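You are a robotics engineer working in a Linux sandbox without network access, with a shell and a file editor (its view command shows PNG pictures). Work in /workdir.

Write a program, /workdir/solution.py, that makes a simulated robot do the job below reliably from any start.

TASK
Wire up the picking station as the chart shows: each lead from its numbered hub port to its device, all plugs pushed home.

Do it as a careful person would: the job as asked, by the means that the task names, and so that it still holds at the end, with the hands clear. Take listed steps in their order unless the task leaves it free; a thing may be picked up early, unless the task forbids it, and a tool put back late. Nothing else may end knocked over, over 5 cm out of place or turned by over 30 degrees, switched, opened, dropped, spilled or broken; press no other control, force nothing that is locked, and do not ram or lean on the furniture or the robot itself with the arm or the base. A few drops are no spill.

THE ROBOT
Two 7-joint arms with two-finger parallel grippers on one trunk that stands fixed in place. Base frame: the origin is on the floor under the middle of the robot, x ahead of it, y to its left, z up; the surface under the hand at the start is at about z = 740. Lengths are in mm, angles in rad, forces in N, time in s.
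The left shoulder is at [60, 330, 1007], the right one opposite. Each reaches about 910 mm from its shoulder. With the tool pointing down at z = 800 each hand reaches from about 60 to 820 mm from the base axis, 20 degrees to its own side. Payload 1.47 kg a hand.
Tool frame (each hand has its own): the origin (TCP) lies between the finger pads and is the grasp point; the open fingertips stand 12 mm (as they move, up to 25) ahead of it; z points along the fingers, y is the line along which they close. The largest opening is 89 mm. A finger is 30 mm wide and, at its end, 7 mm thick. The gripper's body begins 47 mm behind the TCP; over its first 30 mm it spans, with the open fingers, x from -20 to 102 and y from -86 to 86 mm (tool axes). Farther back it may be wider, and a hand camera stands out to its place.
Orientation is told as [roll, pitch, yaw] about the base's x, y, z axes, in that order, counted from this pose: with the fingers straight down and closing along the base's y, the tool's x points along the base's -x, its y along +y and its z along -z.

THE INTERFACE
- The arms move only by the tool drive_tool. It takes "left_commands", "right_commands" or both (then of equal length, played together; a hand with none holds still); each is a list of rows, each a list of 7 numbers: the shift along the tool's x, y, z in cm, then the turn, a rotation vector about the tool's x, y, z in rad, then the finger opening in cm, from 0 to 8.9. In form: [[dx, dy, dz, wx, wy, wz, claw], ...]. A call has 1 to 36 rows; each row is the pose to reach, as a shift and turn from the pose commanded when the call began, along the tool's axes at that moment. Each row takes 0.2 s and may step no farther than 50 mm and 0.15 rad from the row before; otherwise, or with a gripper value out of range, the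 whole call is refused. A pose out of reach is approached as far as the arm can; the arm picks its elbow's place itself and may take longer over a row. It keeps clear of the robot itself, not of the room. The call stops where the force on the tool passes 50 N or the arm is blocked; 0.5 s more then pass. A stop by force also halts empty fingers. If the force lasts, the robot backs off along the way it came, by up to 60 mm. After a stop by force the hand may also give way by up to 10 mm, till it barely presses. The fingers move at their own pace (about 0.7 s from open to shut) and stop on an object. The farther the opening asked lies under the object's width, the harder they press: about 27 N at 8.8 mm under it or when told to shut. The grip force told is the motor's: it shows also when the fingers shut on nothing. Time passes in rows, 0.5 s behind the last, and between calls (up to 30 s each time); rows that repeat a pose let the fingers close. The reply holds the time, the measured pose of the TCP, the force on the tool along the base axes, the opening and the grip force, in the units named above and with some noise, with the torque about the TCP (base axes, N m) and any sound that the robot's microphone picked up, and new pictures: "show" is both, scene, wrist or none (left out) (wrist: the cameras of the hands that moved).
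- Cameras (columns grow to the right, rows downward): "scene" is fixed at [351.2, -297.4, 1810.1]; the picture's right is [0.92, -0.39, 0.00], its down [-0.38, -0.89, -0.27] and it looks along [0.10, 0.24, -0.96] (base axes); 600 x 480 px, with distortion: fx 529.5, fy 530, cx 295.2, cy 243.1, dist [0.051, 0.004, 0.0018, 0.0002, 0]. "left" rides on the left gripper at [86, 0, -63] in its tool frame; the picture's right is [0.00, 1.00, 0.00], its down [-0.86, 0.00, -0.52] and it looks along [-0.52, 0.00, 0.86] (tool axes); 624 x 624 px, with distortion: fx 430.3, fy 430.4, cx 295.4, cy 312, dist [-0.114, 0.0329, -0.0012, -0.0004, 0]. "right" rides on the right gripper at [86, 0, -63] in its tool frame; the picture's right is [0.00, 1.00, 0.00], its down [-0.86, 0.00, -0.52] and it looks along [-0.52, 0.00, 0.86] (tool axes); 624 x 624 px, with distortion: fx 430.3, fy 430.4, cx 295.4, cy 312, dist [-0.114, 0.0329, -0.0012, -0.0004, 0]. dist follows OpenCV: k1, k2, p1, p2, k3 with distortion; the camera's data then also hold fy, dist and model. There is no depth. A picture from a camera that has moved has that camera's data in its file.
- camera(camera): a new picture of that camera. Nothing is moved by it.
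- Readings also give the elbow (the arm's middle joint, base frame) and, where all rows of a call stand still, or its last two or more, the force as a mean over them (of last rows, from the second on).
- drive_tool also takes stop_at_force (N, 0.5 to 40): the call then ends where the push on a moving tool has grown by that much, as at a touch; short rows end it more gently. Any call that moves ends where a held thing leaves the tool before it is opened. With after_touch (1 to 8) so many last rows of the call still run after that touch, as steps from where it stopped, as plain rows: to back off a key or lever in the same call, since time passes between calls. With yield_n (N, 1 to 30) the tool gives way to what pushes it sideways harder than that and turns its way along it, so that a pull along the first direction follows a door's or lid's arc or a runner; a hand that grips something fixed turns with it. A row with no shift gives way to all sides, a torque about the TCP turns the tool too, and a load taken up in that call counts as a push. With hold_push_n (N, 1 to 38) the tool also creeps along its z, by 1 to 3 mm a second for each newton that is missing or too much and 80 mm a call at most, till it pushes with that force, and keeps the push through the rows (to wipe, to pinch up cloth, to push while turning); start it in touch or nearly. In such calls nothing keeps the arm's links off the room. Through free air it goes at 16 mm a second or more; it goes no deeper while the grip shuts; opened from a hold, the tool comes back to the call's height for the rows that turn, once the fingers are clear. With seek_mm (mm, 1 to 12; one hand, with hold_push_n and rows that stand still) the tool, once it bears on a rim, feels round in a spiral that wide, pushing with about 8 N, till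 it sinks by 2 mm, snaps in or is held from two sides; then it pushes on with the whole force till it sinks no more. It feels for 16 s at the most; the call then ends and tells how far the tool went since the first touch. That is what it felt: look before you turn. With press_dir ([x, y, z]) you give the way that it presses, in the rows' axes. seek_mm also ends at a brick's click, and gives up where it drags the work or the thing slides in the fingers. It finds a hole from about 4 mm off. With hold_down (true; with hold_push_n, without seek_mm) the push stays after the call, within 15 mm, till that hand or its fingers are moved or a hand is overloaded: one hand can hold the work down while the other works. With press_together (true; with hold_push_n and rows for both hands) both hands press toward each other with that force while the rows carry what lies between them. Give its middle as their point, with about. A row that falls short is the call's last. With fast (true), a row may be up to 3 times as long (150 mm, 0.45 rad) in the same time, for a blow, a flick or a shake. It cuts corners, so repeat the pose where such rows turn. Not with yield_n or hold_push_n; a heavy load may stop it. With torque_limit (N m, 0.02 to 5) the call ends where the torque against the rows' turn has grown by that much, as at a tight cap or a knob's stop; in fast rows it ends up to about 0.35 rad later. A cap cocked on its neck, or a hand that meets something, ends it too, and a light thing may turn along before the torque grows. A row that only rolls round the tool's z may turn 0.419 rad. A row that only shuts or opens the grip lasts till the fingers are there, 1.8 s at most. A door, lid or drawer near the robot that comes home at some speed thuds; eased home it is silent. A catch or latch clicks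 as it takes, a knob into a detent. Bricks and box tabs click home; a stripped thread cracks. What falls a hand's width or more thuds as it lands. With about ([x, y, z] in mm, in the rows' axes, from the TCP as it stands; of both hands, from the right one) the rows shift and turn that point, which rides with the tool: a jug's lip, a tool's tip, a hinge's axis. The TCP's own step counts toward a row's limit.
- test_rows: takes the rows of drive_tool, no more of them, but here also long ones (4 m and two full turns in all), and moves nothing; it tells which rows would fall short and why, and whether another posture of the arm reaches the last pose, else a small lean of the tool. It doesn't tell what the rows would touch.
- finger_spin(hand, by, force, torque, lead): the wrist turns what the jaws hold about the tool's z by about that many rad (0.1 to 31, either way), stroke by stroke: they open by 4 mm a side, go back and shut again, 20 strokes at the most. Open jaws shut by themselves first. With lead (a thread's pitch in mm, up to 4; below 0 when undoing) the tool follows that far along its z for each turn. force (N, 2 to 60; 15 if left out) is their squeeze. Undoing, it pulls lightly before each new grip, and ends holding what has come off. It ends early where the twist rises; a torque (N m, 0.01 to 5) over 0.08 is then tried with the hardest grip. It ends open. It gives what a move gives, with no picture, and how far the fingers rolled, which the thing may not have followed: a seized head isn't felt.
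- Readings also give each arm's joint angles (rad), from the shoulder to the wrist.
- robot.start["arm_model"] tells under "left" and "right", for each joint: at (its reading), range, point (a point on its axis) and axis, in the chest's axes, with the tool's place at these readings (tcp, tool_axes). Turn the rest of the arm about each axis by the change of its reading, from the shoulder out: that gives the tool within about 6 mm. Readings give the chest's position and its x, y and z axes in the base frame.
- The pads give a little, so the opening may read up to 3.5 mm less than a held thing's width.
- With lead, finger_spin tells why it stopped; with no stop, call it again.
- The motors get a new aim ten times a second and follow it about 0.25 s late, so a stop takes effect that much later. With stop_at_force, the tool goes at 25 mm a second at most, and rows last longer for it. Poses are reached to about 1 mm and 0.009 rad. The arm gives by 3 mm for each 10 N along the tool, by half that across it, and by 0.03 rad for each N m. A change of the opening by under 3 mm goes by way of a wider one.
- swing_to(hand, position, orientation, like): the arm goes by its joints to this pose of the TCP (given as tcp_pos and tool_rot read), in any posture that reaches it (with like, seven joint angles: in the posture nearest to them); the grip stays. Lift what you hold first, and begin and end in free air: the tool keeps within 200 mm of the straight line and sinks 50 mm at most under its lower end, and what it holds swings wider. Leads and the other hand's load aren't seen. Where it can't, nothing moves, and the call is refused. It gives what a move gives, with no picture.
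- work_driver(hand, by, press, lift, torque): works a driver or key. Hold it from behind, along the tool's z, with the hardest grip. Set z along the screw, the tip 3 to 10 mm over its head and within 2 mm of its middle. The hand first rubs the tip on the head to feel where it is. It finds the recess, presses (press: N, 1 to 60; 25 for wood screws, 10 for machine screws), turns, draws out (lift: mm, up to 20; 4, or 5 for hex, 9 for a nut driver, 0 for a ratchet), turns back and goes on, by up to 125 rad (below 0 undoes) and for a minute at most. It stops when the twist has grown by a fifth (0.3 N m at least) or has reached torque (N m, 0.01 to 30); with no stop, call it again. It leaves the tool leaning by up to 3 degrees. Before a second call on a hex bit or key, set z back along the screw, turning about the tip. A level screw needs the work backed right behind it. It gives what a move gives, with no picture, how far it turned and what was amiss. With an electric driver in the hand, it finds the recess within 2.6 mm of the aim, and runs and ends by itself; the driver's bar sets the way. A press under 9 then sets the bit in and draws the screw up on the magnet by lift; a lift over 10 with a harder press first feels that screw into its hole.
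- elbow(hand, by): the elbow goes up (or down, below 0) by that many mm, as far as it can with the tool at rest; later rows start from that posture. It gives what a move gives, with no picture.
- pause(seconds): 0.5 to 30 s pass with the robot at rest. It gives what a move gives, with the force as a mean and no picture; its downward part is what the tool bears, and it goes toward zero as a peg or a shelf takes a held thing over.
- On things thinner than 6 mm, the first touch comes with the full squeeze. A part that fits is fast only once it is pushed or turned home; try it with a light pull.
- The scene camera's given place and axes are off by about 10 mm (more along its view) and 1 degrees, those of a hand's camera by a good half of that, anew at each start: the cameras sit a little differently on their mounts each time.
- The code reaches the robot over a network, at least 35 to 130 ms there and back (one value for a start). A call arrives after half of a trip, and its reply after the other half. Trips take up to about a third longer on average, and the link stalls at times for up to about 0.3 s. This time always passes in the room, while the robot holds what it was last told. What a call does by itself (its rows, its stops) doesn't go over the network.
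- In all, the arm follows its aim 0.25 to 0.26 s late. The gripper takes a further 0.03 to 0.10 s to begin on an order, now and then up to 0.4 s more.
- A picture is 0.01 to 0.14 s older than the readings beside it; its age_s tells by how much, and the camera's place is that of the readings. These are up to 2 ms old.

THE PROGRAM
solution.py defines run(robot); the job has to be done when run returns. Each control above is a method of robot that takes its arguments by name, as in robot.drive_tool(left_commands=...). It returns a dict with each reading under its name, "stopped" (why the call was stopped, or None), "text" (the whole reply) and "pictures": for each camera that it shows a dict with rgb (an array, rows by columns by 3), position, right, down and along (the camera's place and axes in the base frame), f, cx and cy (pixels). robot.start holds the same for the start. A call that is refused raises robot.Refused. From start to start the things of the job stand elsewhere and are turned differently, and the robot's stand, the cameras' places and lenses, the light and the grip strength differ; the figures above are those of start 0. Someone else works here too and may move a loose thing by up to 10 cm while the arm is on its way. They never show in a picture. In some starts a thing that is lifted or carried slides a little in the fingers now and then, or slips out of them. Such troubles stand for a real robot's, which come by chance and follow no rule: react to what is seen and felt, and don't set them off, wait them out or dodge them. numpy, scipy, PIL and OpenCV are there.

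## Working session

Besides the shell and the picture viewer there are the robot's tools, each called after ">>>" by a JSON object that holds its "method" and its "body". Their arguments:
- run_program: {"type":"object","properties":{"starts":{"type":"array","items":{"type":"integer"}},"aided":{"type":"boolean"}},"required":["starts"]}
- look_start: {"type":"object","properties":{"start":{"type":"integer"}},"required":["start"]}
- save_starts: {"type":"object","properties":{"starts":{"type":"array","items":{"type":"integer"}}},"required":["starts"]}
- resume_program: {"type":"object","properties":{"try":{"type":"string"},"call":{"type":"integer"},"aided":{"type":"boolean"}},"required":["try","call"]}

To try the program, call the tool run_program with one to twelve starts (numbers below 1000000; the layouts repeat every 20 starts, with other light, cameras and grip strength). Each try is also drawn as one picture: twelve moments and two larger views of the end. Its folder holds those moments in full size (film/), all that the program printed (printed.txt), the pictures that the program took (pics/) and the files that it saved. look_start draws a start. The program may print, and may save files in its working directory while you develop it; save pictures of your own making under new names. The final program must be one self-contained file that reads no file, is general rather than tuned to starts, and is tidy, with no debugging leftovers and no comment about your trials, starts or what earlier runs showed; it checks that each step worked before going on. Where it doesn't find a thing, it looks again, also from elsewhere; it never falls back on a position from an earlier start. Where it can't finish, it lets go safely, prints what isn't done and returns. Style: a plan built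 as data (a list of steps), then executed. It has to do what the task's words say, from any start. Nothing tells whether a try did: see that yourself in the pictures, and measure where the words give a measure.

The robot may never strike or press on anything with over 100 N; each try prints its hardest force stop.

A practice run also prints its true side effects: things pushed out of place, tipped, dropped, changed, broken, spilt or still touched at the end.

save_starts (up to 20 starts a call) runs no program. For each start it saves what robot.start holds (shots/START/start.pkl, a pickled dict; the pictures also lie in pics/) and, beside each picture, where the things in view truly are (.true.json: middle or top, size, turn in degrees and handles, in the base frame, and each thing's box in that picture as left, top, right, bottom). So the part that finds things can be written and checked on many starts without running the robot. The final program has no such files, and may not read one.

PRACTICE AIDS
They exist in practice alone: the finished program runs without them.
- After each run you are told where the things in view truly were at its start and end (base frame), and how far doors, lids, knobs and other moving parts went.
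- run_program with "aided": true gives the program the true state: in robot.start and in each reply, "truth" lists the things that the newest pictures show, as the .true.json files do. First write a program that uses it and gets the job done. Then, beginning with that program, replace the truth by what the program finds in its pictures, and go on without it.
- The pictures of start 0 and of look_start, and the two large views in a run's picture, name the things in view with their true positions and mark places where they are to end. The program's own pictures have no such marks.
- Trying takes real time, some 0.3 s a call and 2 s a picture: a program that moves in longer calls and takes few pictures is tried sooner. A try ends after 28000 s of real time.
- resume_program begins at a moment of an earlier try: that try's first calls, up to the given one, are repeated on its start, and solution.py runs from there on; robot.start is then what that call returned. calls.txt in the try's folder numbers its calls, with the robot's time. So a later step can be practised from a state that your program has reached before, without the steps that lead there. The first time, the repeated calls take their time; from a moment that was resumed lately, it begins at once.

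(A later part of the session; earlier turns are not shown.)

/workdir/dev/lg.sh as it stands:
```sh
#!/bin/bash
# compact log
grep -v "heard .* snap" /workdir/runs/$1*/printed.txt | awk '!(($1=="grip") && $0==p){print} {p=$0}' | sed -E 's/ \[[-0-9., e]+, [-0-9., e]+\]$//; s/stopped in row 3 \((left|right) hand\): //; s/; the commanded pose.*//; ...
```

View /workdir/runs/017_start75/film.png

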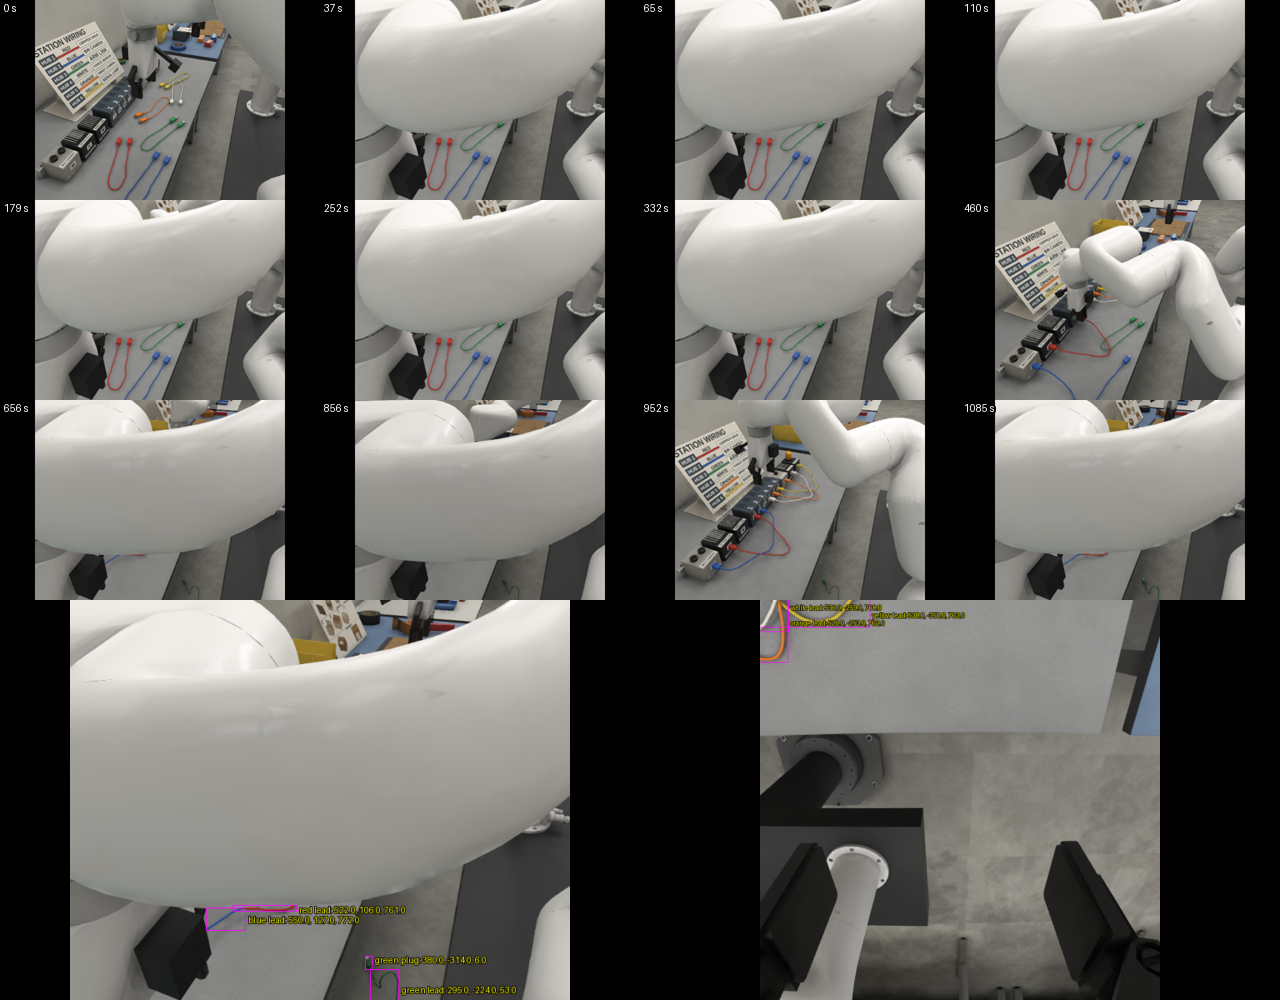

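```bash
cd /workdir/dev; ./lg.sh 017_start73 190 | grep -v "in hand\|inspect" | head -230
```

```text
== measure_station () call 0 t 0.0
station 4.99571746344567
station 8.96825488037745
 swing left [ 381.8 507.6 1082.9 -0.01 -0.01 3.14] [ 0.93 -0.85 -0.91 2.02 -0.65 1.71 0.13]
calibration [537.84 -48.2 738.32 0. 0. 27.52] 3.93 [ 17.64 -3.91 17.82 23.92 -79.29 -66.27] [ 2.03 5.05 3.57 -19.74 11.48 -15.16]
calibration [543.4 -49.65 740.06 0. 0. 0.67] 0.15 [ 11.71 7.37 9.94 57.6 -67.5 -19.98] [ 3.06 8.31 1.52 -10.9 4.19 5.52]
 table 740.2 [ 0.2 -0.4 0.3] [ 373.4 -449.8 765.2 0. 0. -1.57]
too few sockets were seen from close by
 swing right [ 380.7 -508.4 1081.3 0. 0. -3.14] [ 0.63 -0.64 -0.81 2.06 -0.45 1.55 -0.07]
== measure_station () call 29 t 77.3
station 6.1239157262333155
 swing left [ 381.5 510.4 1079.3 -0. -0. 3.14] [ 0.54 -0.58 -0.78 2.06 -0.4 1.52 -0.13]
calibration [536.78 -47.93 742.13 0. 0. 39.09] 3.73 [ 19.68 9.58 9.03 64.26 -69.87 -49.81] [ -1.3 11.84 -0.72 -0.54 22.54 -14.03]
calibration [543.64 -49.45 739.35 0. 0. 0.28] 0.1 [-0.97 -2.39 6.12 -3.33 -1.56 -1.89] [ 3.58 8.49 1.86 -9.05 3.22 6.17]
 table 740.1 [-0.7 0.1 0.1] [ 373.4 -448.5 765.1 0. -0.01 -1.57]
calibration [543.72 -49.34 740.05 0. 0. -0.69] 0.03 [-2.06 -1.48 5.39 -2.96 2.94 0.52] [ 3.59 8.81 1.38 -9.23 2.9 6.59]
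== make_room ('yellow',) call 56 t 149.7
 room #57 gr[-228.7, -39.0]h-99m0.17 wh[-193.2, -228.5]h62m0.10 wh[-233.1, -210.0]h62m0.15
== wire ('yellow', ('HUB 6', 'SIGNAL LAMP')) call 57 t 154.5
 overview #58 ye[-92.0, -153.8]h110m0.12 ye[-48.5, -141.7]h107m0.16
 close #61 ye[-91.3, -154.6]h109m0.11 ye[-48.0, -142.3]h107m0.12
 grip HUB 6 right sides -6.5 22 [ 454.42 -210.03 770.35 0. 0. -1.24] 8.52 9.93 True
 gripped [ 0.68 -0.37 0.35 0. 0. -0. ] 16.9 [-0.26 -0.09 0.4 ]
 pushed [ 1.64 -0.38 0.3 0.01 -0.01 -0. ] [-14.97 -2.3 5.76] snap False
 overview #76 
 overview #77 
 overview #78 ye[-15.0, -102.9]h56m0.30
 close #81 ye[-14.6, -102.7]h55m0.26
no hand gets at the yellow plug
== wire ('yellow', ('HUB 6', 'SIGNAL LAMP')) call 82 t 204.7
 overview #83 ye[-14.7, -101.9]h56m0.40
 overview #84 
 overview #85 ye[-15.2, -103.1]h55m0.28
 close #88 ye[-14.6, -103.0]h54m0.28
no hand gets at the yellow plug
== wire ('white', ('FORCE SENSOR',)) call 89 t 221.5
 overview #90 wh[-193.3, -228.6]h63m0.07 wh[-233.1, -209.9]h63m0.10
 close #93 wh[-192.5, -228.7]h64m0.09 wh[-232.3, -210.3]h65m0.10
 grip FORCE SENSOR right sides -6.5 27.0 [ 348.19 -283.87 767.55 0. 0. -2.02] 0.72 2.04 True
 gripped [-0.19 -0.03 -0.05 -0. -0. 0. ] 17.2 [-0.08 0.16 0.03]
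 pushed [ 1.9 -0.14 -0.1 0. -0.01 -0. ] [-0.5 0.1 -0.1] snap True
== make_room ('orange',) call 105 t 261.0
 room #106 gr[-229.0, -38.3]h-100m0.20 gr[-272.5, -32.6]h-100m0.20 wh[-229.5, -206.4]h85m0.16
== wire ('orange', ('HUB 5', 'WRIST CAMERA')) call 106 t 263.0
 overview #108 or[-76.6, 26.2]h77m0.14 or[-34.0, 15.3]h76m0.14
 close #111 or[-76.3, 26.0]h77m0.12 or[-33.4, 15.4]h76m0.12
 grip HUB 5 right sides -6.5 27.0 [465.97 -29.79 767.55 0. 0. -1.8 ] 1.43 2.9 True
 gripped [ 0.23 0.89 -0.05 -0. 0.01 0. ] 16.7 [-0.07 -0.18 0.18]
 pushed [ 0.21 -0.1 0.2 0.01 -0.01 0. ] [-0.4 0. -1.5] snap True
 overview #124 or[-36.0, 14.0]h67m0.16
 close #127 or[-35.5, 14.0]h66m0.12
no hand gets at the orange plug
== wire ('orange', ('HUB 5', 'WRIST CAMERA')) call 128 t 309.8
 overview #129 or[-36.0, 14.1]h66m0.15
 close #132 or[-35.7, 13.8]h66m0.13
no hand gets at the orange plug
 swing right [ 379.6 -511.1 1080.3 0. 0.01 -3.14] [-2.33 0.78 2.26 2.05 -0.58 1.63 0.05]
== make_room ('white',) call 134 t 327.7
 room #135 gr[-227.2, -38.7]h-98m0.19 gr[-270.7, -33.1]h-99m0.21 or[-34.9, 14.8]h67m0.13
== wire ('white', ('HUB 4', 'FORCE SENSOR')) call 135 t 330.4
 overview #136 wh[-229.3, -206.4]h86m0.18
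 close #139 wh[-228.4, -206.6]h88m0.10
 grip HUB 4 right sides -6.5 27.0 [ 314.88 -262.38 767.55 0. 0. -1.61] 0.63 2.16 True
 gripped [-0.18 0.08 0.65 0. 0. 0. ] 17.1 [-0.11 0.04 0.03]
 pushed [ 1.93 -0.23 -0.1 0.01 -0.01 0. ] [-0.7 -1.2 -0.4] snap True
== wire ('blue', ('BIN CAMERA',)) call 154 t 373.6
 overview #156 bl[-241.5, 209.6]h-103m0.17 bl[-198.1, 202.7]h-102m0.18
 close #159 bl[-197.8, 202.1]h-99m0.11 bl[-241.3, 208.6]h-100m0.13
 followed 159 {} 12.5
 grip BIN CAMERA left sides -6.5 27.0 [346.99 159.12 767.55 0. 0. 1.42] 0.86 2.18 True
 gripped [ 0.91 0.08 -0.45 0. -0. 0. ] 17.2 [ 0.22 -0.15 0.01]
 pushed [-0.17 0.08 0.1 -0. -0.01 -0. ] [-3.6 -0.3 2. ] snap True
== make_room ('red',) call 172 t 417.8
 room #173 bl[-242.1, 210.2]h-101m0.19 gr[-271.4, -33.8]h-101m0.18 gr[-227.6, -38.2]h-99m0.20 or[-35.2, 14.2]h66m0.13
== wire ('red', ('HUB 1', 'GRIPPER DRIVE')) call 173 t 419.8
 overview #174 re[-25.7, 190.6]h-92m0.12 re[-69.8, 191.2]h-93m0.14
 close #177 re[-25.1, 190.8]h-90m0.12 re[-69.3, 191.6]h-91m0.12
 followed 177 {} 9.1
 grip HUB 1 left sides -6.5 27.0 [474.71 148.91 767.55 0. 0. 1.55] 1.26 2.8 True
 gripped [ 0.19 0.69 0.05 -0. -0. 0. ] 16.9 [ 0.03 0.19 -0.03]
 pushed [-0. -0.67 0.2 0. -0.01 0. ] [-1.7 0. 0.1] snap True
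 overview #191 re[-15.4, 167.3]h-8m0.12
 close #194 re[-15.0, 167.2]h-9m0.10
 followed 194 {} 9.5
 grip GRIPPER DRIVE left sides -6.5 22 [514.97 119.93 769.3 0. 0.32 2.99] 2.27 3.61 True
 gripped [-0.47 -0.83 0.4 0.01 -0. 0. ] 16.8 [-0.5 -1.25 0.32]
 pushed [ 0.66 -0.42 0.01 -0.01 -0.01 -0. ] [-1.7 -0.7 0. ] snap True
== make_room ('blue',) call 208 t 490.0
 room #209 gr[-227.6, -38.0]h-100m0.19 gr[-271.3, -32.7]h-101m0.19 or[-35.1, 14.8]h66m0.12
== wire ('blue', ('HUB 2', 'BIN CAMERA')) call 209 t 491.8
 overview #210 bl[-242.0, 210.3]h-100m0.18
 close #213 bl[-241.1, 209.6]h-97m0.13
 followed 213 {} 8.4
 grip HUB 2 left sides -6.5 27.0 [303.54 166.78 767.55 0. 0. 1.45] 0.72 2.35 True
 gripped [ 0.06 -0.48 -0.45 0. 0. -0. ] 16.8 [ 0. 0.02 -0.07]
 pushed [ 0.06 -0.53 -0. -0. -0. -0. ] [-1.3 0.8 -0.5] snap True
== make_room ('green',) call 227 t 533.8
 room #228 or[-35.6, 14.0]h66m0.16 ye[-22.8, -119.2]h60m0.40 ye[-14.7, -107.9]h174m0.46
 close #232 or[-35.6, 14.0]h66m0.12
no hand gets at the orange plug
== make_room ('green',) call 233 t 550.6
 room #234 or[-35.4, 14.2]h66m0.16 or[-76.3, -85.5]h13m0.47 ye[-19.6, -116.0]h92m0.38
 close #238 or[-35.5, 13.9]h66m0.12
no hand gets at the orange plug
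== wire ('green', ('HUB 3', 'ARM LINK')) call 239 t 569.6
 overview #242 gr[-272.6, -33.5]h-99m0.17 gr[-228.5, -38.7]h-99m0.17
 close #245 gr[-228.2, -39.2]h-97m0.10 gr[-272.1, -34.2]h-97m0.13
 followed 245 {} 13.6
 grip ARM LINK left sides -6.5 27.0 [316.27 -82.1 767.55 0. 0. 1.45] 1.54 2.96 True
 gripped [ 0.13 -0.3 -0.15 0. -0. -0. ] 17.1 [ 0.01 -0.09 -0.02]
 pushed [ 0.66 -0.27 -0.1 0. -0.01 0. ] [-2.9 -0.2 0.6] snap True
 overview #263 gr[-269.6, -31.7]h-107m0.19
 close #266 gr[-269.9, -32.3]h-105m0.10
 followed 268 {} 11.1
 grip HUB 3 right sides -6.5 27.0 [275.48 -75.41 767.55 0. 0. -1.83] 1.36 2.97 True
 gripped [ 0.42 0.21 -0.55 -0. -0. 0. ] 17.1 [-0.21 0.1 0.1 ]
 pushed [ 1.48 0.14 -0.1 -0.01 0. 0.01] [-0.1 1. -0.6] snap True
== make_room ('yellow',) call 289 t 709.2
 room #290 
== wire ('yellow', ('HUB 6', 'SIGNAL LAMP')) call 290 t 710.7
 overview #291 ye[-15.0, -101.3]h55m0.39
 overview #292 
 overview #293 ye[-15.2, -102.7]h53m0.32
 close #296 ye[-14.8, -102.3]h53m0.31
 followed 296 {'white': [190, 288]} 18.7
no hand gets at the yellow plug
== wire ('yellow', ('HUB 6', 'SIGNAL LAMP')) call 297 t 725.7
 overview #298 ye[-14.8, -101.3]h54m0.39
 overview #299 
 overview #300 ye[-15.1, -102.5]h53m0.31
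 close #303 ye[-14.9, -102.4]h54m0.32
 followed 303 {'white': [190, 288]} 19.1
no hand gets at the yellow plug
== make_room ('orange',) call 304 t 742.0
 room #305 ye[-14.5, -101.6]h59m0.47
== wire ('orange', ('HUB 5', 'WRIST CAMERA')) call 305 t 745.3
 overview #306 or[-36.6, 13.6]h65m0.26
 close #309 or[-35.7, 13.7]h66m0.25
 followed 309 {'white': [62, 282, 314], 'yellow': [175, 265]} 21.0
 tug 62 right [-78.76 -88.03 25.6 ] [-217.74 -79.65 39.6 ] -1.8733134502987188
 pinched [ 2.7 1.66 3.45 0. 0. -0. ] 2.7 [-0.26 0.24 1.29]
 tugged [128.78 -7.82 0.85 0.01 0. -0. ] 2.7 [2.1 0.2 0. ]
 overview #318 or[-42.1, -0.6]h66m0.14
 close #321 or[-41.8, -0.6]h66m0.17
 followed 321 {'white': [45, 449], 'yellow': [157, 273]} 11.1
no hand gets at the orange plug
 swing right [ 378. -507.1 1080.6 0. 0. -3.14] [-2.2 0.9 2.24 2.04 -0.67 1.72 0.15]
== wire ('orange', ('HUB 5', 'WRIST CAMERA')) call 323 t 785.9
 overview #324 or[-42.3, -0.5]h66m0.17
 close #327 or[-41.8, -0.6]h66m0.18
 followed 327 {'white': [43, 453], 'yellow': [156, 276]} 10.9
no hand gets at the orange plug
 pressed again HUB 5 True [ 2.93 -0.03 0.85 -0. -0.01 0. ] [-2.7 -0.6 2. ]
== make_room ('yellow',) call 342 t 832.0
 room #343 
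== wire ('yellow', ('HUB 6', 'SIGNAL LAMP')) call 343 t 833.5
 overview #344 ye[-7.4, -100.4]h143m0.40
 overview #345 
 overview #346 ye[-14.9, -102.2]h53m0.31
 close #349 ye[-14.9, -102.2]h54m0.31
 followed 349 {'white': [181, 279]} 18.7
no hand gets at the yellow plug
 swing right [ 378.4 -511.1 1078.7 -0.01 -0.01 -3.15] [-2.35 0.76 2.26 2.05 -0.56 1.63 0.04]
== wire ('yellow', ('HUB 6', 'SIGNAL LAMP')) call 351 t 851.9
 overview #352 ye[-15.6, -102.2]h-127m0.44
 overview #353 ye[-132.7, -128.5]h-152m0.49
 overview #354 ye[-15.3, -102.5]h52m0.32
 close #357 ye[-15.0, -102.5]h53m0.32
 followed 357 {'white': [190, 288]} 18.5
no hand gets at the yellow plug
== make_room ('orange',) call 358 t 867.8
 room #359 ye[-15.3, -101.5]h55m0.45
== wire ('orange', ('HUB 5', 'WRIST CAMERA')) call 359 t 870.5
 overview #360 or[-42.3, -0.4]h67m0.17
 close #363 or[-41.7, -0.7]h66m0.19
 followed 363 {'white': [44], 'yellow': [156, 273]} 11.3
 tug 44 right [ -80.83 -101.68 25.6 ] [-212.81 -82.47 39.6 ] -1.8751873887620865
 pinched [ 3.59 -1.09 7.25 0.01 0. 0. ] 0.4 [1.43 0.09 1.95]
 tugged [135.55 -20.39 -6.75 0.01 0. 0. ] 0.4 [1.43 0.09 1.95]
 overview #371 or[-42.3, -1.8]h68m0.15
 close #374 or[-41.7, -1.8]h68m0.17
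 followed 374 {'white': [42], 'yellow': [151, 276]} 9.4
 tug 42 right [ -78.44 -101.61 25.6 ] [-208.63 -82.48 39.6 ] -1.8292357906231216
 pinched [-0.71 2.15 -0.05 0. 0. 0. ] 3.3 [ 0.18 -0.12 -0.08]
 tugged [63.67 -7.88 1.15 0. 0. 0. ] 3.3 [3.1 0.6 0.3]
the right hand met something: the force on the tool passed its limit at 50 N (the readings are from after the stop)
 swing right [ 379. -511.1 1078.4 0. 0. -3.15] [-2.27 0.84 2.24 2.05 -0.63 1.67 0.1 ]
== wire ('orange', ('HUB 5', 'WRIST CAMERA')) call 387 t 929.5
 overview #388 or[-73.7, 14.7]h69m0.19
 close #391 or[-72.6, 17.1]h68m0.16
 grip WRIST CAMERA right boot -31 12 [460.98 -57.72 768.03 0. -0.17 -1.95] 2.92 6.92 False
 gripped [-0.78 0.22 -0.33 0. -0. 0. ] 7.4 [-0.12 0.31 0.2 ]
 lay aside at [-172.61 -12.98 6.5 ] 1.1915195945856376 0
 overview #405 or[-186.8, -0.4]h115m0.14
 close #408 or[-185.5, -0.2]h114m0.11
 grip WRIST CAMERA right sides -6.5 27.0 [360.84 -55.49 767.55 0. 0. -1.15] 1.1 2.44 True
 swing right [ 379.9 -509.9 1081.1 0. 0. -3.14] [-2.39 0.73 2.28 2.05 -0.54 1.61 0.01]
 gripped [ 0.26 -0.21 0.05 0. -0.01 0. ] 16.9 [-0.19 0.16 0.09]
 pushed [ 2.02 -0.43 0. 0. -0.01 0. ] [-16.81 -1.06 7.72] snap True
== make_room ('yellow',) call 431 t 1032.7
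 room #432 
== wire ('yellow', ('HUB 6', 'SIGNAL LAMP')) call 432 t 1034.2
 overview #433 ye[-15.7, -100.3]h-129m0.42
 overview #434 
 overview #435 ye[-16.2, -101.8]h50m0.32
 close #438 ye[-15.6, -101.5]h50m0.31
 followed 438 {'white': [213, 376], 'orange': [129, 352]} 42.7
no hand gets at the yellow plug
== wire ('yellow', ('HUB 6', 'SIGNAL LAMP')) call 439 t 1049.4
 overview #440 ye[-16.0, -100.6]h53m0.37
 overview #441 
 overview #442 ye[-13.0, -98.4]h48m0.32
 close #445 ye[-15.7, -101.4]h50m0.32
 followed 445 {'white': [213, 373], 'orange': [129, 348]} 42.0
no hand gets at the yellow plug
 pressed again HUB 4 True [ 1.8 -0.13 -0.55 0.01 -0.01 0. ] [-16. -3.52 4.82]
== park () call 460 t 1096.7
== end () call 461 t 1098.8
Not done: the yellow lead is not plugged into SIGNAL LAMP
```

View /workdir/runs/017_start73/film.png

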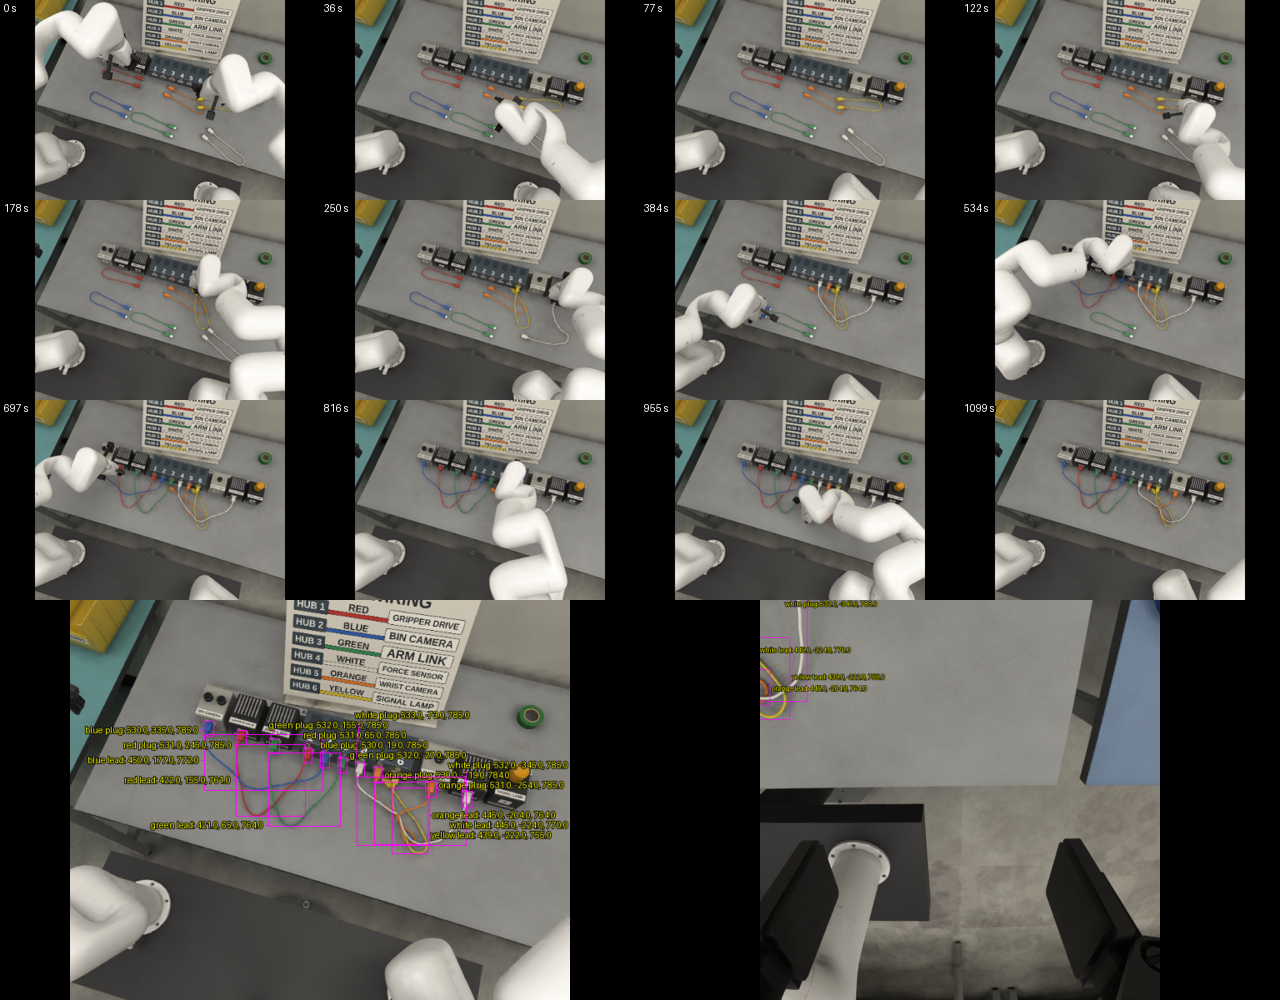

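```bash
cd /workdir/dev; ./lg.sh 017_start66 170 | grep -v "in hand\|inspect\|overview #[0-9]* $" | head -210
```

```text
== measure_station () call 0 t 0.0
station 2.0
station 4.9986245704139165
station 7.996763351202956
 swing left [ 382.4 508.5 1081.3 -0. -0. 3.14] [ 2.06 0.42 -2.68 2.08 0.18 1.45 -0.69]
calibration [ 495.44 -100.07 739.03 0. 0. 3.06] 0.33 [-4.15 5.68 -0.85 2.17 3.16 -0.28] [-1.75 0.67 -4.64 2.6 -2.4 0.62]
calibration [ 495.5 -100.17 738.8 0. 0. 2.86] 0.34 [-3.75 5.3 -0.66 1.02 1.14 0.76] [-1.83 0.49 -4.3 2.26 -2.07 0.96]
 table 740.3 [ 0.2 -0.6 1.7] [ 416.3 -199.9 765.3 -0. 0. -1.57]
calibration [ 495.21 -100.12 740.22 0. 0. 2.05] 0.03 [-3.18 5.74 -1.46 -0.65 -0.11 2.95] [-2.01 1.7 -6.19 4.69 -2.19 0.2 ]
== make_room ('yellow',) call 28 t 76.3
 room #29 gr[-205.5, -116.3]h-72m0.18 gr[-246.6, -132.1]h-73m0.20 wh[-228.1, -230.9]h99m0.16 wh[-185.0, -222.4]h100m0.16 or[-124.3, 5.4]h70m0.33 or[-165.0, 29.2]h-90m0.36
== wire ('yellow', ('HUB 6', 'SIGNAL LAMP')) call 29 t 81.5
 overview #30 ye[-55.1, -167.8]h93m0.14 ye[-99.0, -169.3]h94m0.15
 close #33 ye[-55.1, -168.7]h91m0.10 ye[-99.1, -170.1]h93m0.11
 grip SIGNAL LAMP right sides -6.5 27.0 [ 435.61 -279.8 771.72 0.2 0.17 -1.55] 2.03 3.28 True
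 gripped [ 0.29 -0.3 0.08 0. -0. -0. ] 18.0 [-0.16 -0.05 -0.18]
 pushed [-0.52 -0.33 -0.07 -0. -0.01 -0.01] [ 0.1 -0.4 -1.1] snap True
 overview #47 ye[-98.1, -174.4]h91m0.14
 close #50 ye[-98.4, -175.1]h89m0.13
 grip HUB 6 right sides -6.5 27.0 [ 397.1 -281.71 767.72 0. 0. -1.58] 0.88 2.09 True
 gripped [-0.3 0.11 0.28 0. 0.01 0. ] 16.8 [ 0.08 -0.09 0.22]
 pushed [-0.25 -0.02 -0.2 0. -0. 0. ] [-1.1 1.2 0.9] snap True
== wire ('white', ('FORCE SENSOR',)) call 62 t 152.4
 overview #63 wh[-186.7, -221.4]h86m0.13 wh[-228.9, -229.4]h93m0.15
 close #66 wh[-187.0, -221.2]h88m0.07 wh[-228.9, -229.0]h94m0.08
 grip FORCE SENSOR right sides -6.5 27.0 [ 308.47 -328.27 767.72 0. 0. -1.6 ] 0.81 1.98 True
 gripped [-0.37 0.57 -0.32 0.01 0. 0. ] 16.8 [ 0.09 -0.07 0.1 ]
 pushed [-0.17 0.38 0.2 -0. -0.01 -0. ] [-2.2 -0.5 0.1] snap True
== make_room ('orange',) call 80 t 190.8
 room #81 bl[-258.3, 154.9]h161m0.36 bl[-237.0, 160.2]h-96m0.45 gr[-246.1, -132.3]h-73m0.18 gr[-204.6, -118.0]h-70m0.20 wh[-228.9, -229.6]h92m0.13 wh[-288.0, -47.8]h-68m0
 close #84 gr[-204.2, -117.4]h-70m0.11 gr[-245.7, -132.1]h-72m0.12
 grip ARM LINK right sides -6.5 27.0 [ 287.65 -207.84 770.17 0. 0.17 1.92] 1.36 1.36 False
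 gripped [ 0.15 -0.46 0.63 0. -0.01 -0. ] 17.2 [ 0.01 -0.03 -0.17]
 lay aside at [-213.94 22.65 6.5 ] 5.0582924065881585 0
 room #97 bl[-261.1, 160.7]h-113m0.36 bl[-234.8, 156.9]h-34m0.42 gr[-245.7, -129.2]h-79m0.18 gr[-188.4, -1.2]h-73m0.22 wh[-228.6, -229.4]h92m0.16 wh[-289.8, 159.0]h-72m0.
== wire ('orange', ('HUB 5', 'WRIST CAMERA')) call 97 t 225.8
 overview #98 or[-121.4, 8.5]h65m0.12 or[-159.6, 26.6]h73m0.15
 close #101 gr[-188.6, -0.9]h-74m0.16 or[-121.4, 8.0]h64m0.11 or[-159.7, 26.4]h71m0.13
 grip WRIST CAMERA right sides -6.5 27.0 [370.96 -98.05 767.72 0. 0. -2.02] 1.04 2.2 True
 gripped [ 0.14 -0.15 -0.12 0. -0. -0. ] 17.3 [-0.26 -0.03 0.19]
 pushed [ 0.24 -0.09 -0.3 -0.01 -0.01 -0. ] [-0.4 0.4 -0.2] snap True
 overview #116 or[-158.1, 25.9]h77m0.17
 close #119 gr[-186.9, -6.8]h-65m0.18 or[-158.4, 25.6]h77m0.11
 grip HUB 5 right sides 8 27.0 [338.59 -66.96 767.72 0. 0. -1.8 ] 1.52 5.52 False
 gripped [-0.49 -0.64 0.58 0. 0. -0. ] 16.5 [0.01 0.2 0.1 ]
 lay aside at [-148.4 25.59 6.5 ] 1.339132499020074 0
 overview #132 or[-143.9, 23.5]h68m0.15
 close #135 gr[-172.2, -15.6]h-45m0.21 or[-142.9, 24.1, 9.3]r-0.02p0.18h71m0.11
 grip HUB 5 right sides -6.5 27.0 [351.41 -78.77 771.33 0. -0.18 -1.9 ] 1.16 2.42 True
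 gripped [-0.61 0.07 -0.33 0. 0. -0. ] 16.8 [-0.09 0.07 -0.09]
 pushed [ 0.22 0.37 0.63 0. -0.01 -0. ] [-0.4 0.3 -0.1] snap True
== make_room ('white',) call 149 t 329.1
 room #150 gr[-173.7, -14.6]h-44m0.12 gr[-246.1, -128.7]h-73m0.18
== wire ('white', ('HUB 4', 'FORCE SENSOR')) call 150 t 330.9
 overview #151 wh[-228.9, -229.6]h92m0.16 wh[-288.9, -127.4]h71m0.31
 close #154 wh[-229.3, -229.2]h94m0.06
 followed 154 {} 15.0
 grip HUB 4 right sides -6.5 27.0 [ 271.46 -335.61 769.59 -0.2 0. -1.5 ] 1.34 2.65 True
 gripped [ 0.34 0.11 0.21 0. -0. -0. ] 17.8 [ 0. -0.02 0.18]
 pushed [ 0.56 0.43 0.37 0.01 -0.01 0. ] [-0.7 0. 0.1] snap True
== wire ('blue', ('BIN CAMERA',)) call 167 t 372.6
 overview #169 bl[-261.8, 157.5]h-114m0.20 bl[-235.7, 158.2]h-120m0.23
 close #172 bl[-234.6, 159.7]h-117m0.11 bl[-261.9, 159.4]h-112m0.12
 followed 172 {'red': [173]} 20.8
 grip BIN CAMERA left boot -31 12 [274.45 87.1 766.22 0. 0. 1.09] 1.87 5.87 False
 gripped [-0.25 0.4 0.38 0. -0. 0. ] 7.8 [-0.08 0. 0.13]
 lay aside at [-224.68 139.72 6.5 ] 4.236046078464909 0
 overview #187 bl[-224.7, 140.2]h-118m0.18 bl[-263.5, 155.0]h-110m0.18
 close #190 bl[-224.8, 140.4]h-116m0.12 bl[-263.5, 155.1]h-107m0.13
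 followed 190 {'red': [174]} 21.0
 grip BIN CAMERA left sides -6.5 27.0 [272.98 46.1 767.72 0. 0. 1.12] 0.93 2.09 True
 gripped [-0.08 0.6 0.38 0. -0. -0. ] 17.3 [-0.23 0.11 -0.02]
 pushed [ 0.79 -0.35 0. -0. -0.01 0. ] [-0.5 -0.3 -1.7] snap True
== make_room ('red',) call 204 t 453.8
 room #205 bl[-239.7, 217.4]h-103m0.20 gr[-172.3, -17.4]h-45m0.17 gr[-250.7, -128.8]h-79m0.36
== wire ('red', ('HUB 1', 'GRIPPER DRIVE')) call 205 t 455.8
 overview #206 re[-141.2, 257.5]h-101m0.24 re[-123.8, 250.2]h-89m0.28
 close #209 re[-141.6, 258.5]h-100m0.17 re[-123.4, 251.1]h-87m0.17
 followed 209 {'blue': [131, 270, 328]} 21.2
 grip HUB 1 left boot -31 12 [354.39 189.7 768.1 -0.2 0. 1.39] 32.58 36.58 False
 gripped [ 0.61 -0.2 0. 0. 0. -0. ] 8.1 [0.03 0. 0.42]
 lay aside at [-161.59 268.54 6.5 ] 4.531110808774884 0
 overview #224 re[-120.9, 262.1]h-86m0.17 re[-159.8, 268.5]h-114m0.17
 close #227 re[-120.8, 263.2]h-85m0.13 re[-159.8, 269.1]h-112m0.13
 followed 227 {'blue': [129, 277, 336]} 17.8
 grip GRIPPER DRIVE left sides -6.5 22 [373.31 169.62 767.72 0. 0. 1.66] 1.22 2.44 True
 gripped [-0.21 0.28 0.68 0.01 -0. -0. ] 17.2 [ 0.2 0.06 -0.13]
 pushed [ 0.79 -0.17 0.2 -0.01 -0.02 -0. ] [-0.1 0.1 0.3] snap True
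 overview #243 re[-133.7, 248.8]h-99m0.16
 close #246 re[-133.5, 249.6]h-96m0.13
 followed 246 {'blue': [127, 187, 312]} 17.1
 grip HUB 1 left sides -6.5 27.0 [361.95 156.01 767.72 0. 0. 1.46] 0.91 2.41 True
 gripped [-0.25 -0.61 -0.02 0. -0. -0. ] 16.6 [0.17 0.15 0.14]
 pushed [-0.01 -0.17 0.2 -0.01 -0.01 -0. ] [-0.4 0.3 -0.4] snap True
== make_room ('blue',) call 261 t 565.1
 room #262 gr[-172.1, -17.7]h-43m0.17
== wire ('blue', ('HUB 2', 'BIN CAMERA')) call 262 t 566.9
 overview #263 bl[-261.1, 79.4]h-142m0.16 bl[-248.4, 86.4]h14m0.40
 close #268 bl[-259.8, 80.6]h-140m0.10
 followed 271 {'red': [237]} 17.4
 tug 237 left [-90.36 259.22 25.6 ] [-53.19 549.79 39.6 ] 1.3424269104008786
 pinched [ 2.09 0.17 4.08 -0. 0. 0. ] 0.2 [0.49 0.61 1.98]
 tugged [ -34.49 -290.47 -9.92 -0. 0. 0. ] 0.2 [0.49 0.61 1.98]
 overview #281 bl[-260.2, 75.9]h-140m0.13
 close #285 bl[-259.9, 75.5]h-139m0.10
 followed 288 {'red': [242]} 20.7
 tug 242 left [-90.95 264.82 25.6 ] [-65.05 534.9 39.6 ] 1.213946372349415
 pinched [-0.61 -0.53 0.68 0. 0. 0. ] 2.7 [ 0.01 -0.06 -0.01]
 tugged [ -16.16 -186.66 0.88 -0. 0.01 -0. ] 2.7 [ 0.4 -3.3 -0.4]
 heard 300 pop
 overview #303 bl[-290.4, 333.7]h-5m0.30 bl[-306.2, 335.5]h-9m0.49
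 close #306 bl[-287.5, 333.8, 8.4]r1.56p-0.03h161m0.13
 followed 306 {} 24.6
 grip HUB 2 right boot -31 12 [236.74 223.1 767.32 0. 0.03 -0.34] 16.41 20.41 False
 gripped [ 0.16 0.8 -0.02 -0. 0. -0. ] 7.6 [-0.1 0.37 -0.19]
 lay aside at [-207.52 333.68 6.5 ] 2.8063654924158805 0
 overview #325 bl[-234.3, 353.2]h147m0.33
 overview #326 bl[-233.9, 352.5]h146m0.32
 close #329 bl[-230.7, 354.0, 8.3]r-1.55p0.01h143m0.10
 followed 329 {} 28.4
 grip HUB 2 left boot -31 12 [288.45 235.36 768.36 0. 0.01 2.5 ] 13.41 18.91 False
 gripped [-0.15 0.14 0.14 0. -0. 0. ] 7.4 [ 0.27 -0.24 -0.07]
 lay aside at [-220.78 333.96 6.5 ] 2.502934286558189 0
 overview #345 bl[-242.9, 339.9]h153m0.32
 close #348 bl[-239.4, 342.4, 8.4]r1.52p0.00h149m0.11
 followed 348 {} 25.7
 grip HUB 2 left boot -31 12 [284.58 224.65 768.14 0. -0.17 2.61] 11.49 18.49 False
 gripped [-0.28 -0.15 -0.34 0. -0. -0. ] 7.6 [ 0.01 0.06 -0.03]
 lay aside at [-229.39 322.42 6.5 ] 2.6050927901799477 0
 overview #362 bl[-250.5, 327.9]h158m0.34
 overview #363 bl[-251.3, 328.0]h158m0.30
 close #366 bl[-248.1, 331.1, 8.3]r1.53p-0.01h156m0.11
 followed 366 {} 27.2
 grip HUB 2 left boot -31 12 [276.54 221.89 768.19 0.2 -0.01 2.73] 11.87 20.37 False
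 gripped [-0.24 -0.49 -0.09 0. 0. -0. ] 7.5 [ 0.03 -0.12 -0.04]
 lay aside at [-238.11 321.04 6.5 ] 2.726712198581124 0
 overview #380 bl[-248.8, 320.1]h162m0.35
 overview #381 bl[-248.9, 320.3]h160m0.31
 close #384 bl[-245.9, 323.0, 8.4]r1.54p-0.01h160m0.12
 followed 384 {} 28.5
 grip HUB 2 left boot -31 12 [280.67 219.01 769.17 0.35 -0.01 2.79] 14.5 24.5 False
 gripped [-0.27 0.19 0.73 -0. 0. 0. ] 7.4 [-0.18 -0.24 0.1 ]
 lay aside at [-235.88 323. 6.5 ] 2.7864527403760966 0
 overview #398 bl[-242.2, 323.7]h-6m0.35
 overview #399 bl[-245.8, 322.1]h163m0.33
 close #402 bl[-242.7, 325.1, 8.3]r1.53p-0.01h160m0.11
 followed 402 {} 28.8
 grip HUB 2 left boot -31 12 [283.76 221.46 769.06 0.35 -0.01 2.8 ] 13.76 25.26 False
 gripped [ 0.34 0.34 0.24 -0. 0. 0. ] 7.3 [ 0.05 -0.3 0.12]
 lay aside at [-232.65 325.12 6.5 ] 2.7979221062174937 0
 overview #415 bl[-245.5, 326.6]h161m0.34
 overview #416 bl[-245.6, 326.2]h160m0.31
 close #419 bl[-242.7, 328.9, 8.5]r1.53p-0.01h158m0.11
 followed 419 {} 29.0
 grip HUB 2 left boot -31 12 [283.5 223.73 769.03 0.35 -0.01 2.75] 14.96 27.96 False
 gripped [ 0.1 -0.03 0.07 0. 0. 0. ] 7.6 [ 0.01 -0.27 -0.14]
 lay aside at [-232.67 318.92 6.5 ] 2.751332840423549 0
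 overview #433 bl[-246.6, 323.0]h-5m0.36
 overview #434 bl[-251.3, 322.3]h170m0.32
 close #437 bl[-248.1, 324.5, 8.3]r1.53p-0.01h160m0.13
 followed 437 {} 28.5
 grip HUB 2 left boot -31 12 [278.3 220.55 769.05 0.35 -0.01 2.79] 12.31 26.81 False
 gripped [-0.2 -0.15 0.15 0. -0. -0. ] 7.3 [-0.18 -0.18 -0.04]
 lay aside at [-238.08 314.5 6.5 ] 2.7890148565679027 0
== make_room ('green',) call 451 t 954.0
 room #452 bl[-246.7, 314.6]h-30m0.32
== wire ('green', ('HUB 3', 'ARM LINK')) call 452 t 957.1
 swing left [ 380.8 507.3 1074.4 0.01 -0. 3.14] [ 0.89 -0.84 -0.91 2.06 -0.63 1.67 0.11]
 overview #456 gr[-169.7, -17.0]h-36m0.10 gr[-246.3, -124.5]h-63m0.17
 close #459 gr[-169.3, -16.9]h-36m0.11
 followed 459 {} 37.1
 grip ARM LINK right sides -6.5 27.0 [ 320.72 -113.2 767.72 0. 0. 2.51] 0.88 2.64 True
 gripped [-0.12 -0.1 -0.52 0. 0. -0. ] 16.9 [-0.01 -0.01 0.01]
 pushed [ 1.05 0.45 -0.2 0. -0.02 0. ] [-17.69 -7.15 4.46] snap True
 overview #474 gr[-221.6, -65.3]h-102m0.13
 close #477 gr[-221.2, -65.2]h-101m0.11
 followed 478 {} 11.5
 grip HUB 3 right sides -6.5 27.0 [ 275.39 -159.02 767.72 0. 0. 1.38] 0.66 2.05 True
 gripped [ 0.41 0.82 0.18 -0. 0. 0. ] 17.2 [0.23 0.15 0.61]
 pushed [-0.18 0.25 -0.1 0.01 -0.01 0.01] [-0.5 -0.3 0.5] snap True
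 pressed again GRIPPER DRIVE False [ 0.05 0.32 0.69 -0. 0. -0.01] [0.05 0.1 0.09]
== wire ('blue', ('BIN CAMERA',)) call 505 t 1086.6
== make_room ('red',) call 505 t 1086.6
 room #507 bl[-252.0, 318.3]h157m0.39
== wire ('red', ('HUB 1', 'GRIPPER DRIVE')) call 507 t 1092.2
 overview #508 re[-28.8, 355.3]h41m0.12
 close #511 re[-28.5, 354.6]h39m0.18
 followed 511 {'blue': [86, 206, 253], 'green': [324]} 29.1
 grip GRIPPER DRIVE left sides -6.5 27.0 [454.39 252.12 771.72 0.2 0.17 -2.45] 5.07 6.29 True
 gripped [ 0.31 0.38 0.08 0. -0. 0.01] 17.6 [-0.01 0.27 0.34]
 pushed [-0.69 -0.98 -0.74 -0. -0.01 -0.01] [-3.7 0.3 3.1] snap True
== make_room ('blue',) call 524 t 1122.6
 room #525 
== wire ('blue', ('HUB 2', 'BIN CAMERA')) call 525 t 1124.4
 overview #526 bl[-263.4, 322.2]h-5m0.35
 overview #527 bl[-265.1, 319.8]h165m0.31
 close #530 bl[-261.9, 323.2, 8.2]r1.54p-0.00h163m0.12
 followed 530 {} 27.0
 grip HUB 2 right boot -31 12 [264.53 221.22 768.97 -0.35 0. -0.3 ] 16.34 20.34 False
 gripped [-0.73 -0.52 -0.07 0.01 -0. 0. ] 7.6 [ 0.09 -0.15 0.13]
 lay aside at [-241.89 313.16 6.5 ] 2.841994109423656 0
 swing right [ 380.3 -509.2 1079. 0. -0. -3.14] [-2.31 0.79 2.25 2.05 -0.59 1.65 0.07]
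 overview #549 bl[-257.7, 315.1]h166m0.33
 overview #550 bl[-258.0, 315.6]h175m0.34
 overview #551 bl[-258.2, 316.4]h164m0.35
 close #559 bl[-254.4, 317.8, 8.3]r1.54p-0.00h163m0.10
 followed 559 {} 24.9
 grip HUB 2 right boot -31 12 [272.06 216.12 769.02 -0.35 0. -0.29] 17.96 23.46 False
 gripped [-0.26 -0.02 -0.72 0. -0. -0. ] 7.7 [0. 0.22 0.13]
 lay aside at [-244.46 307.78 6.5 ] 2.85090556135717 0
```

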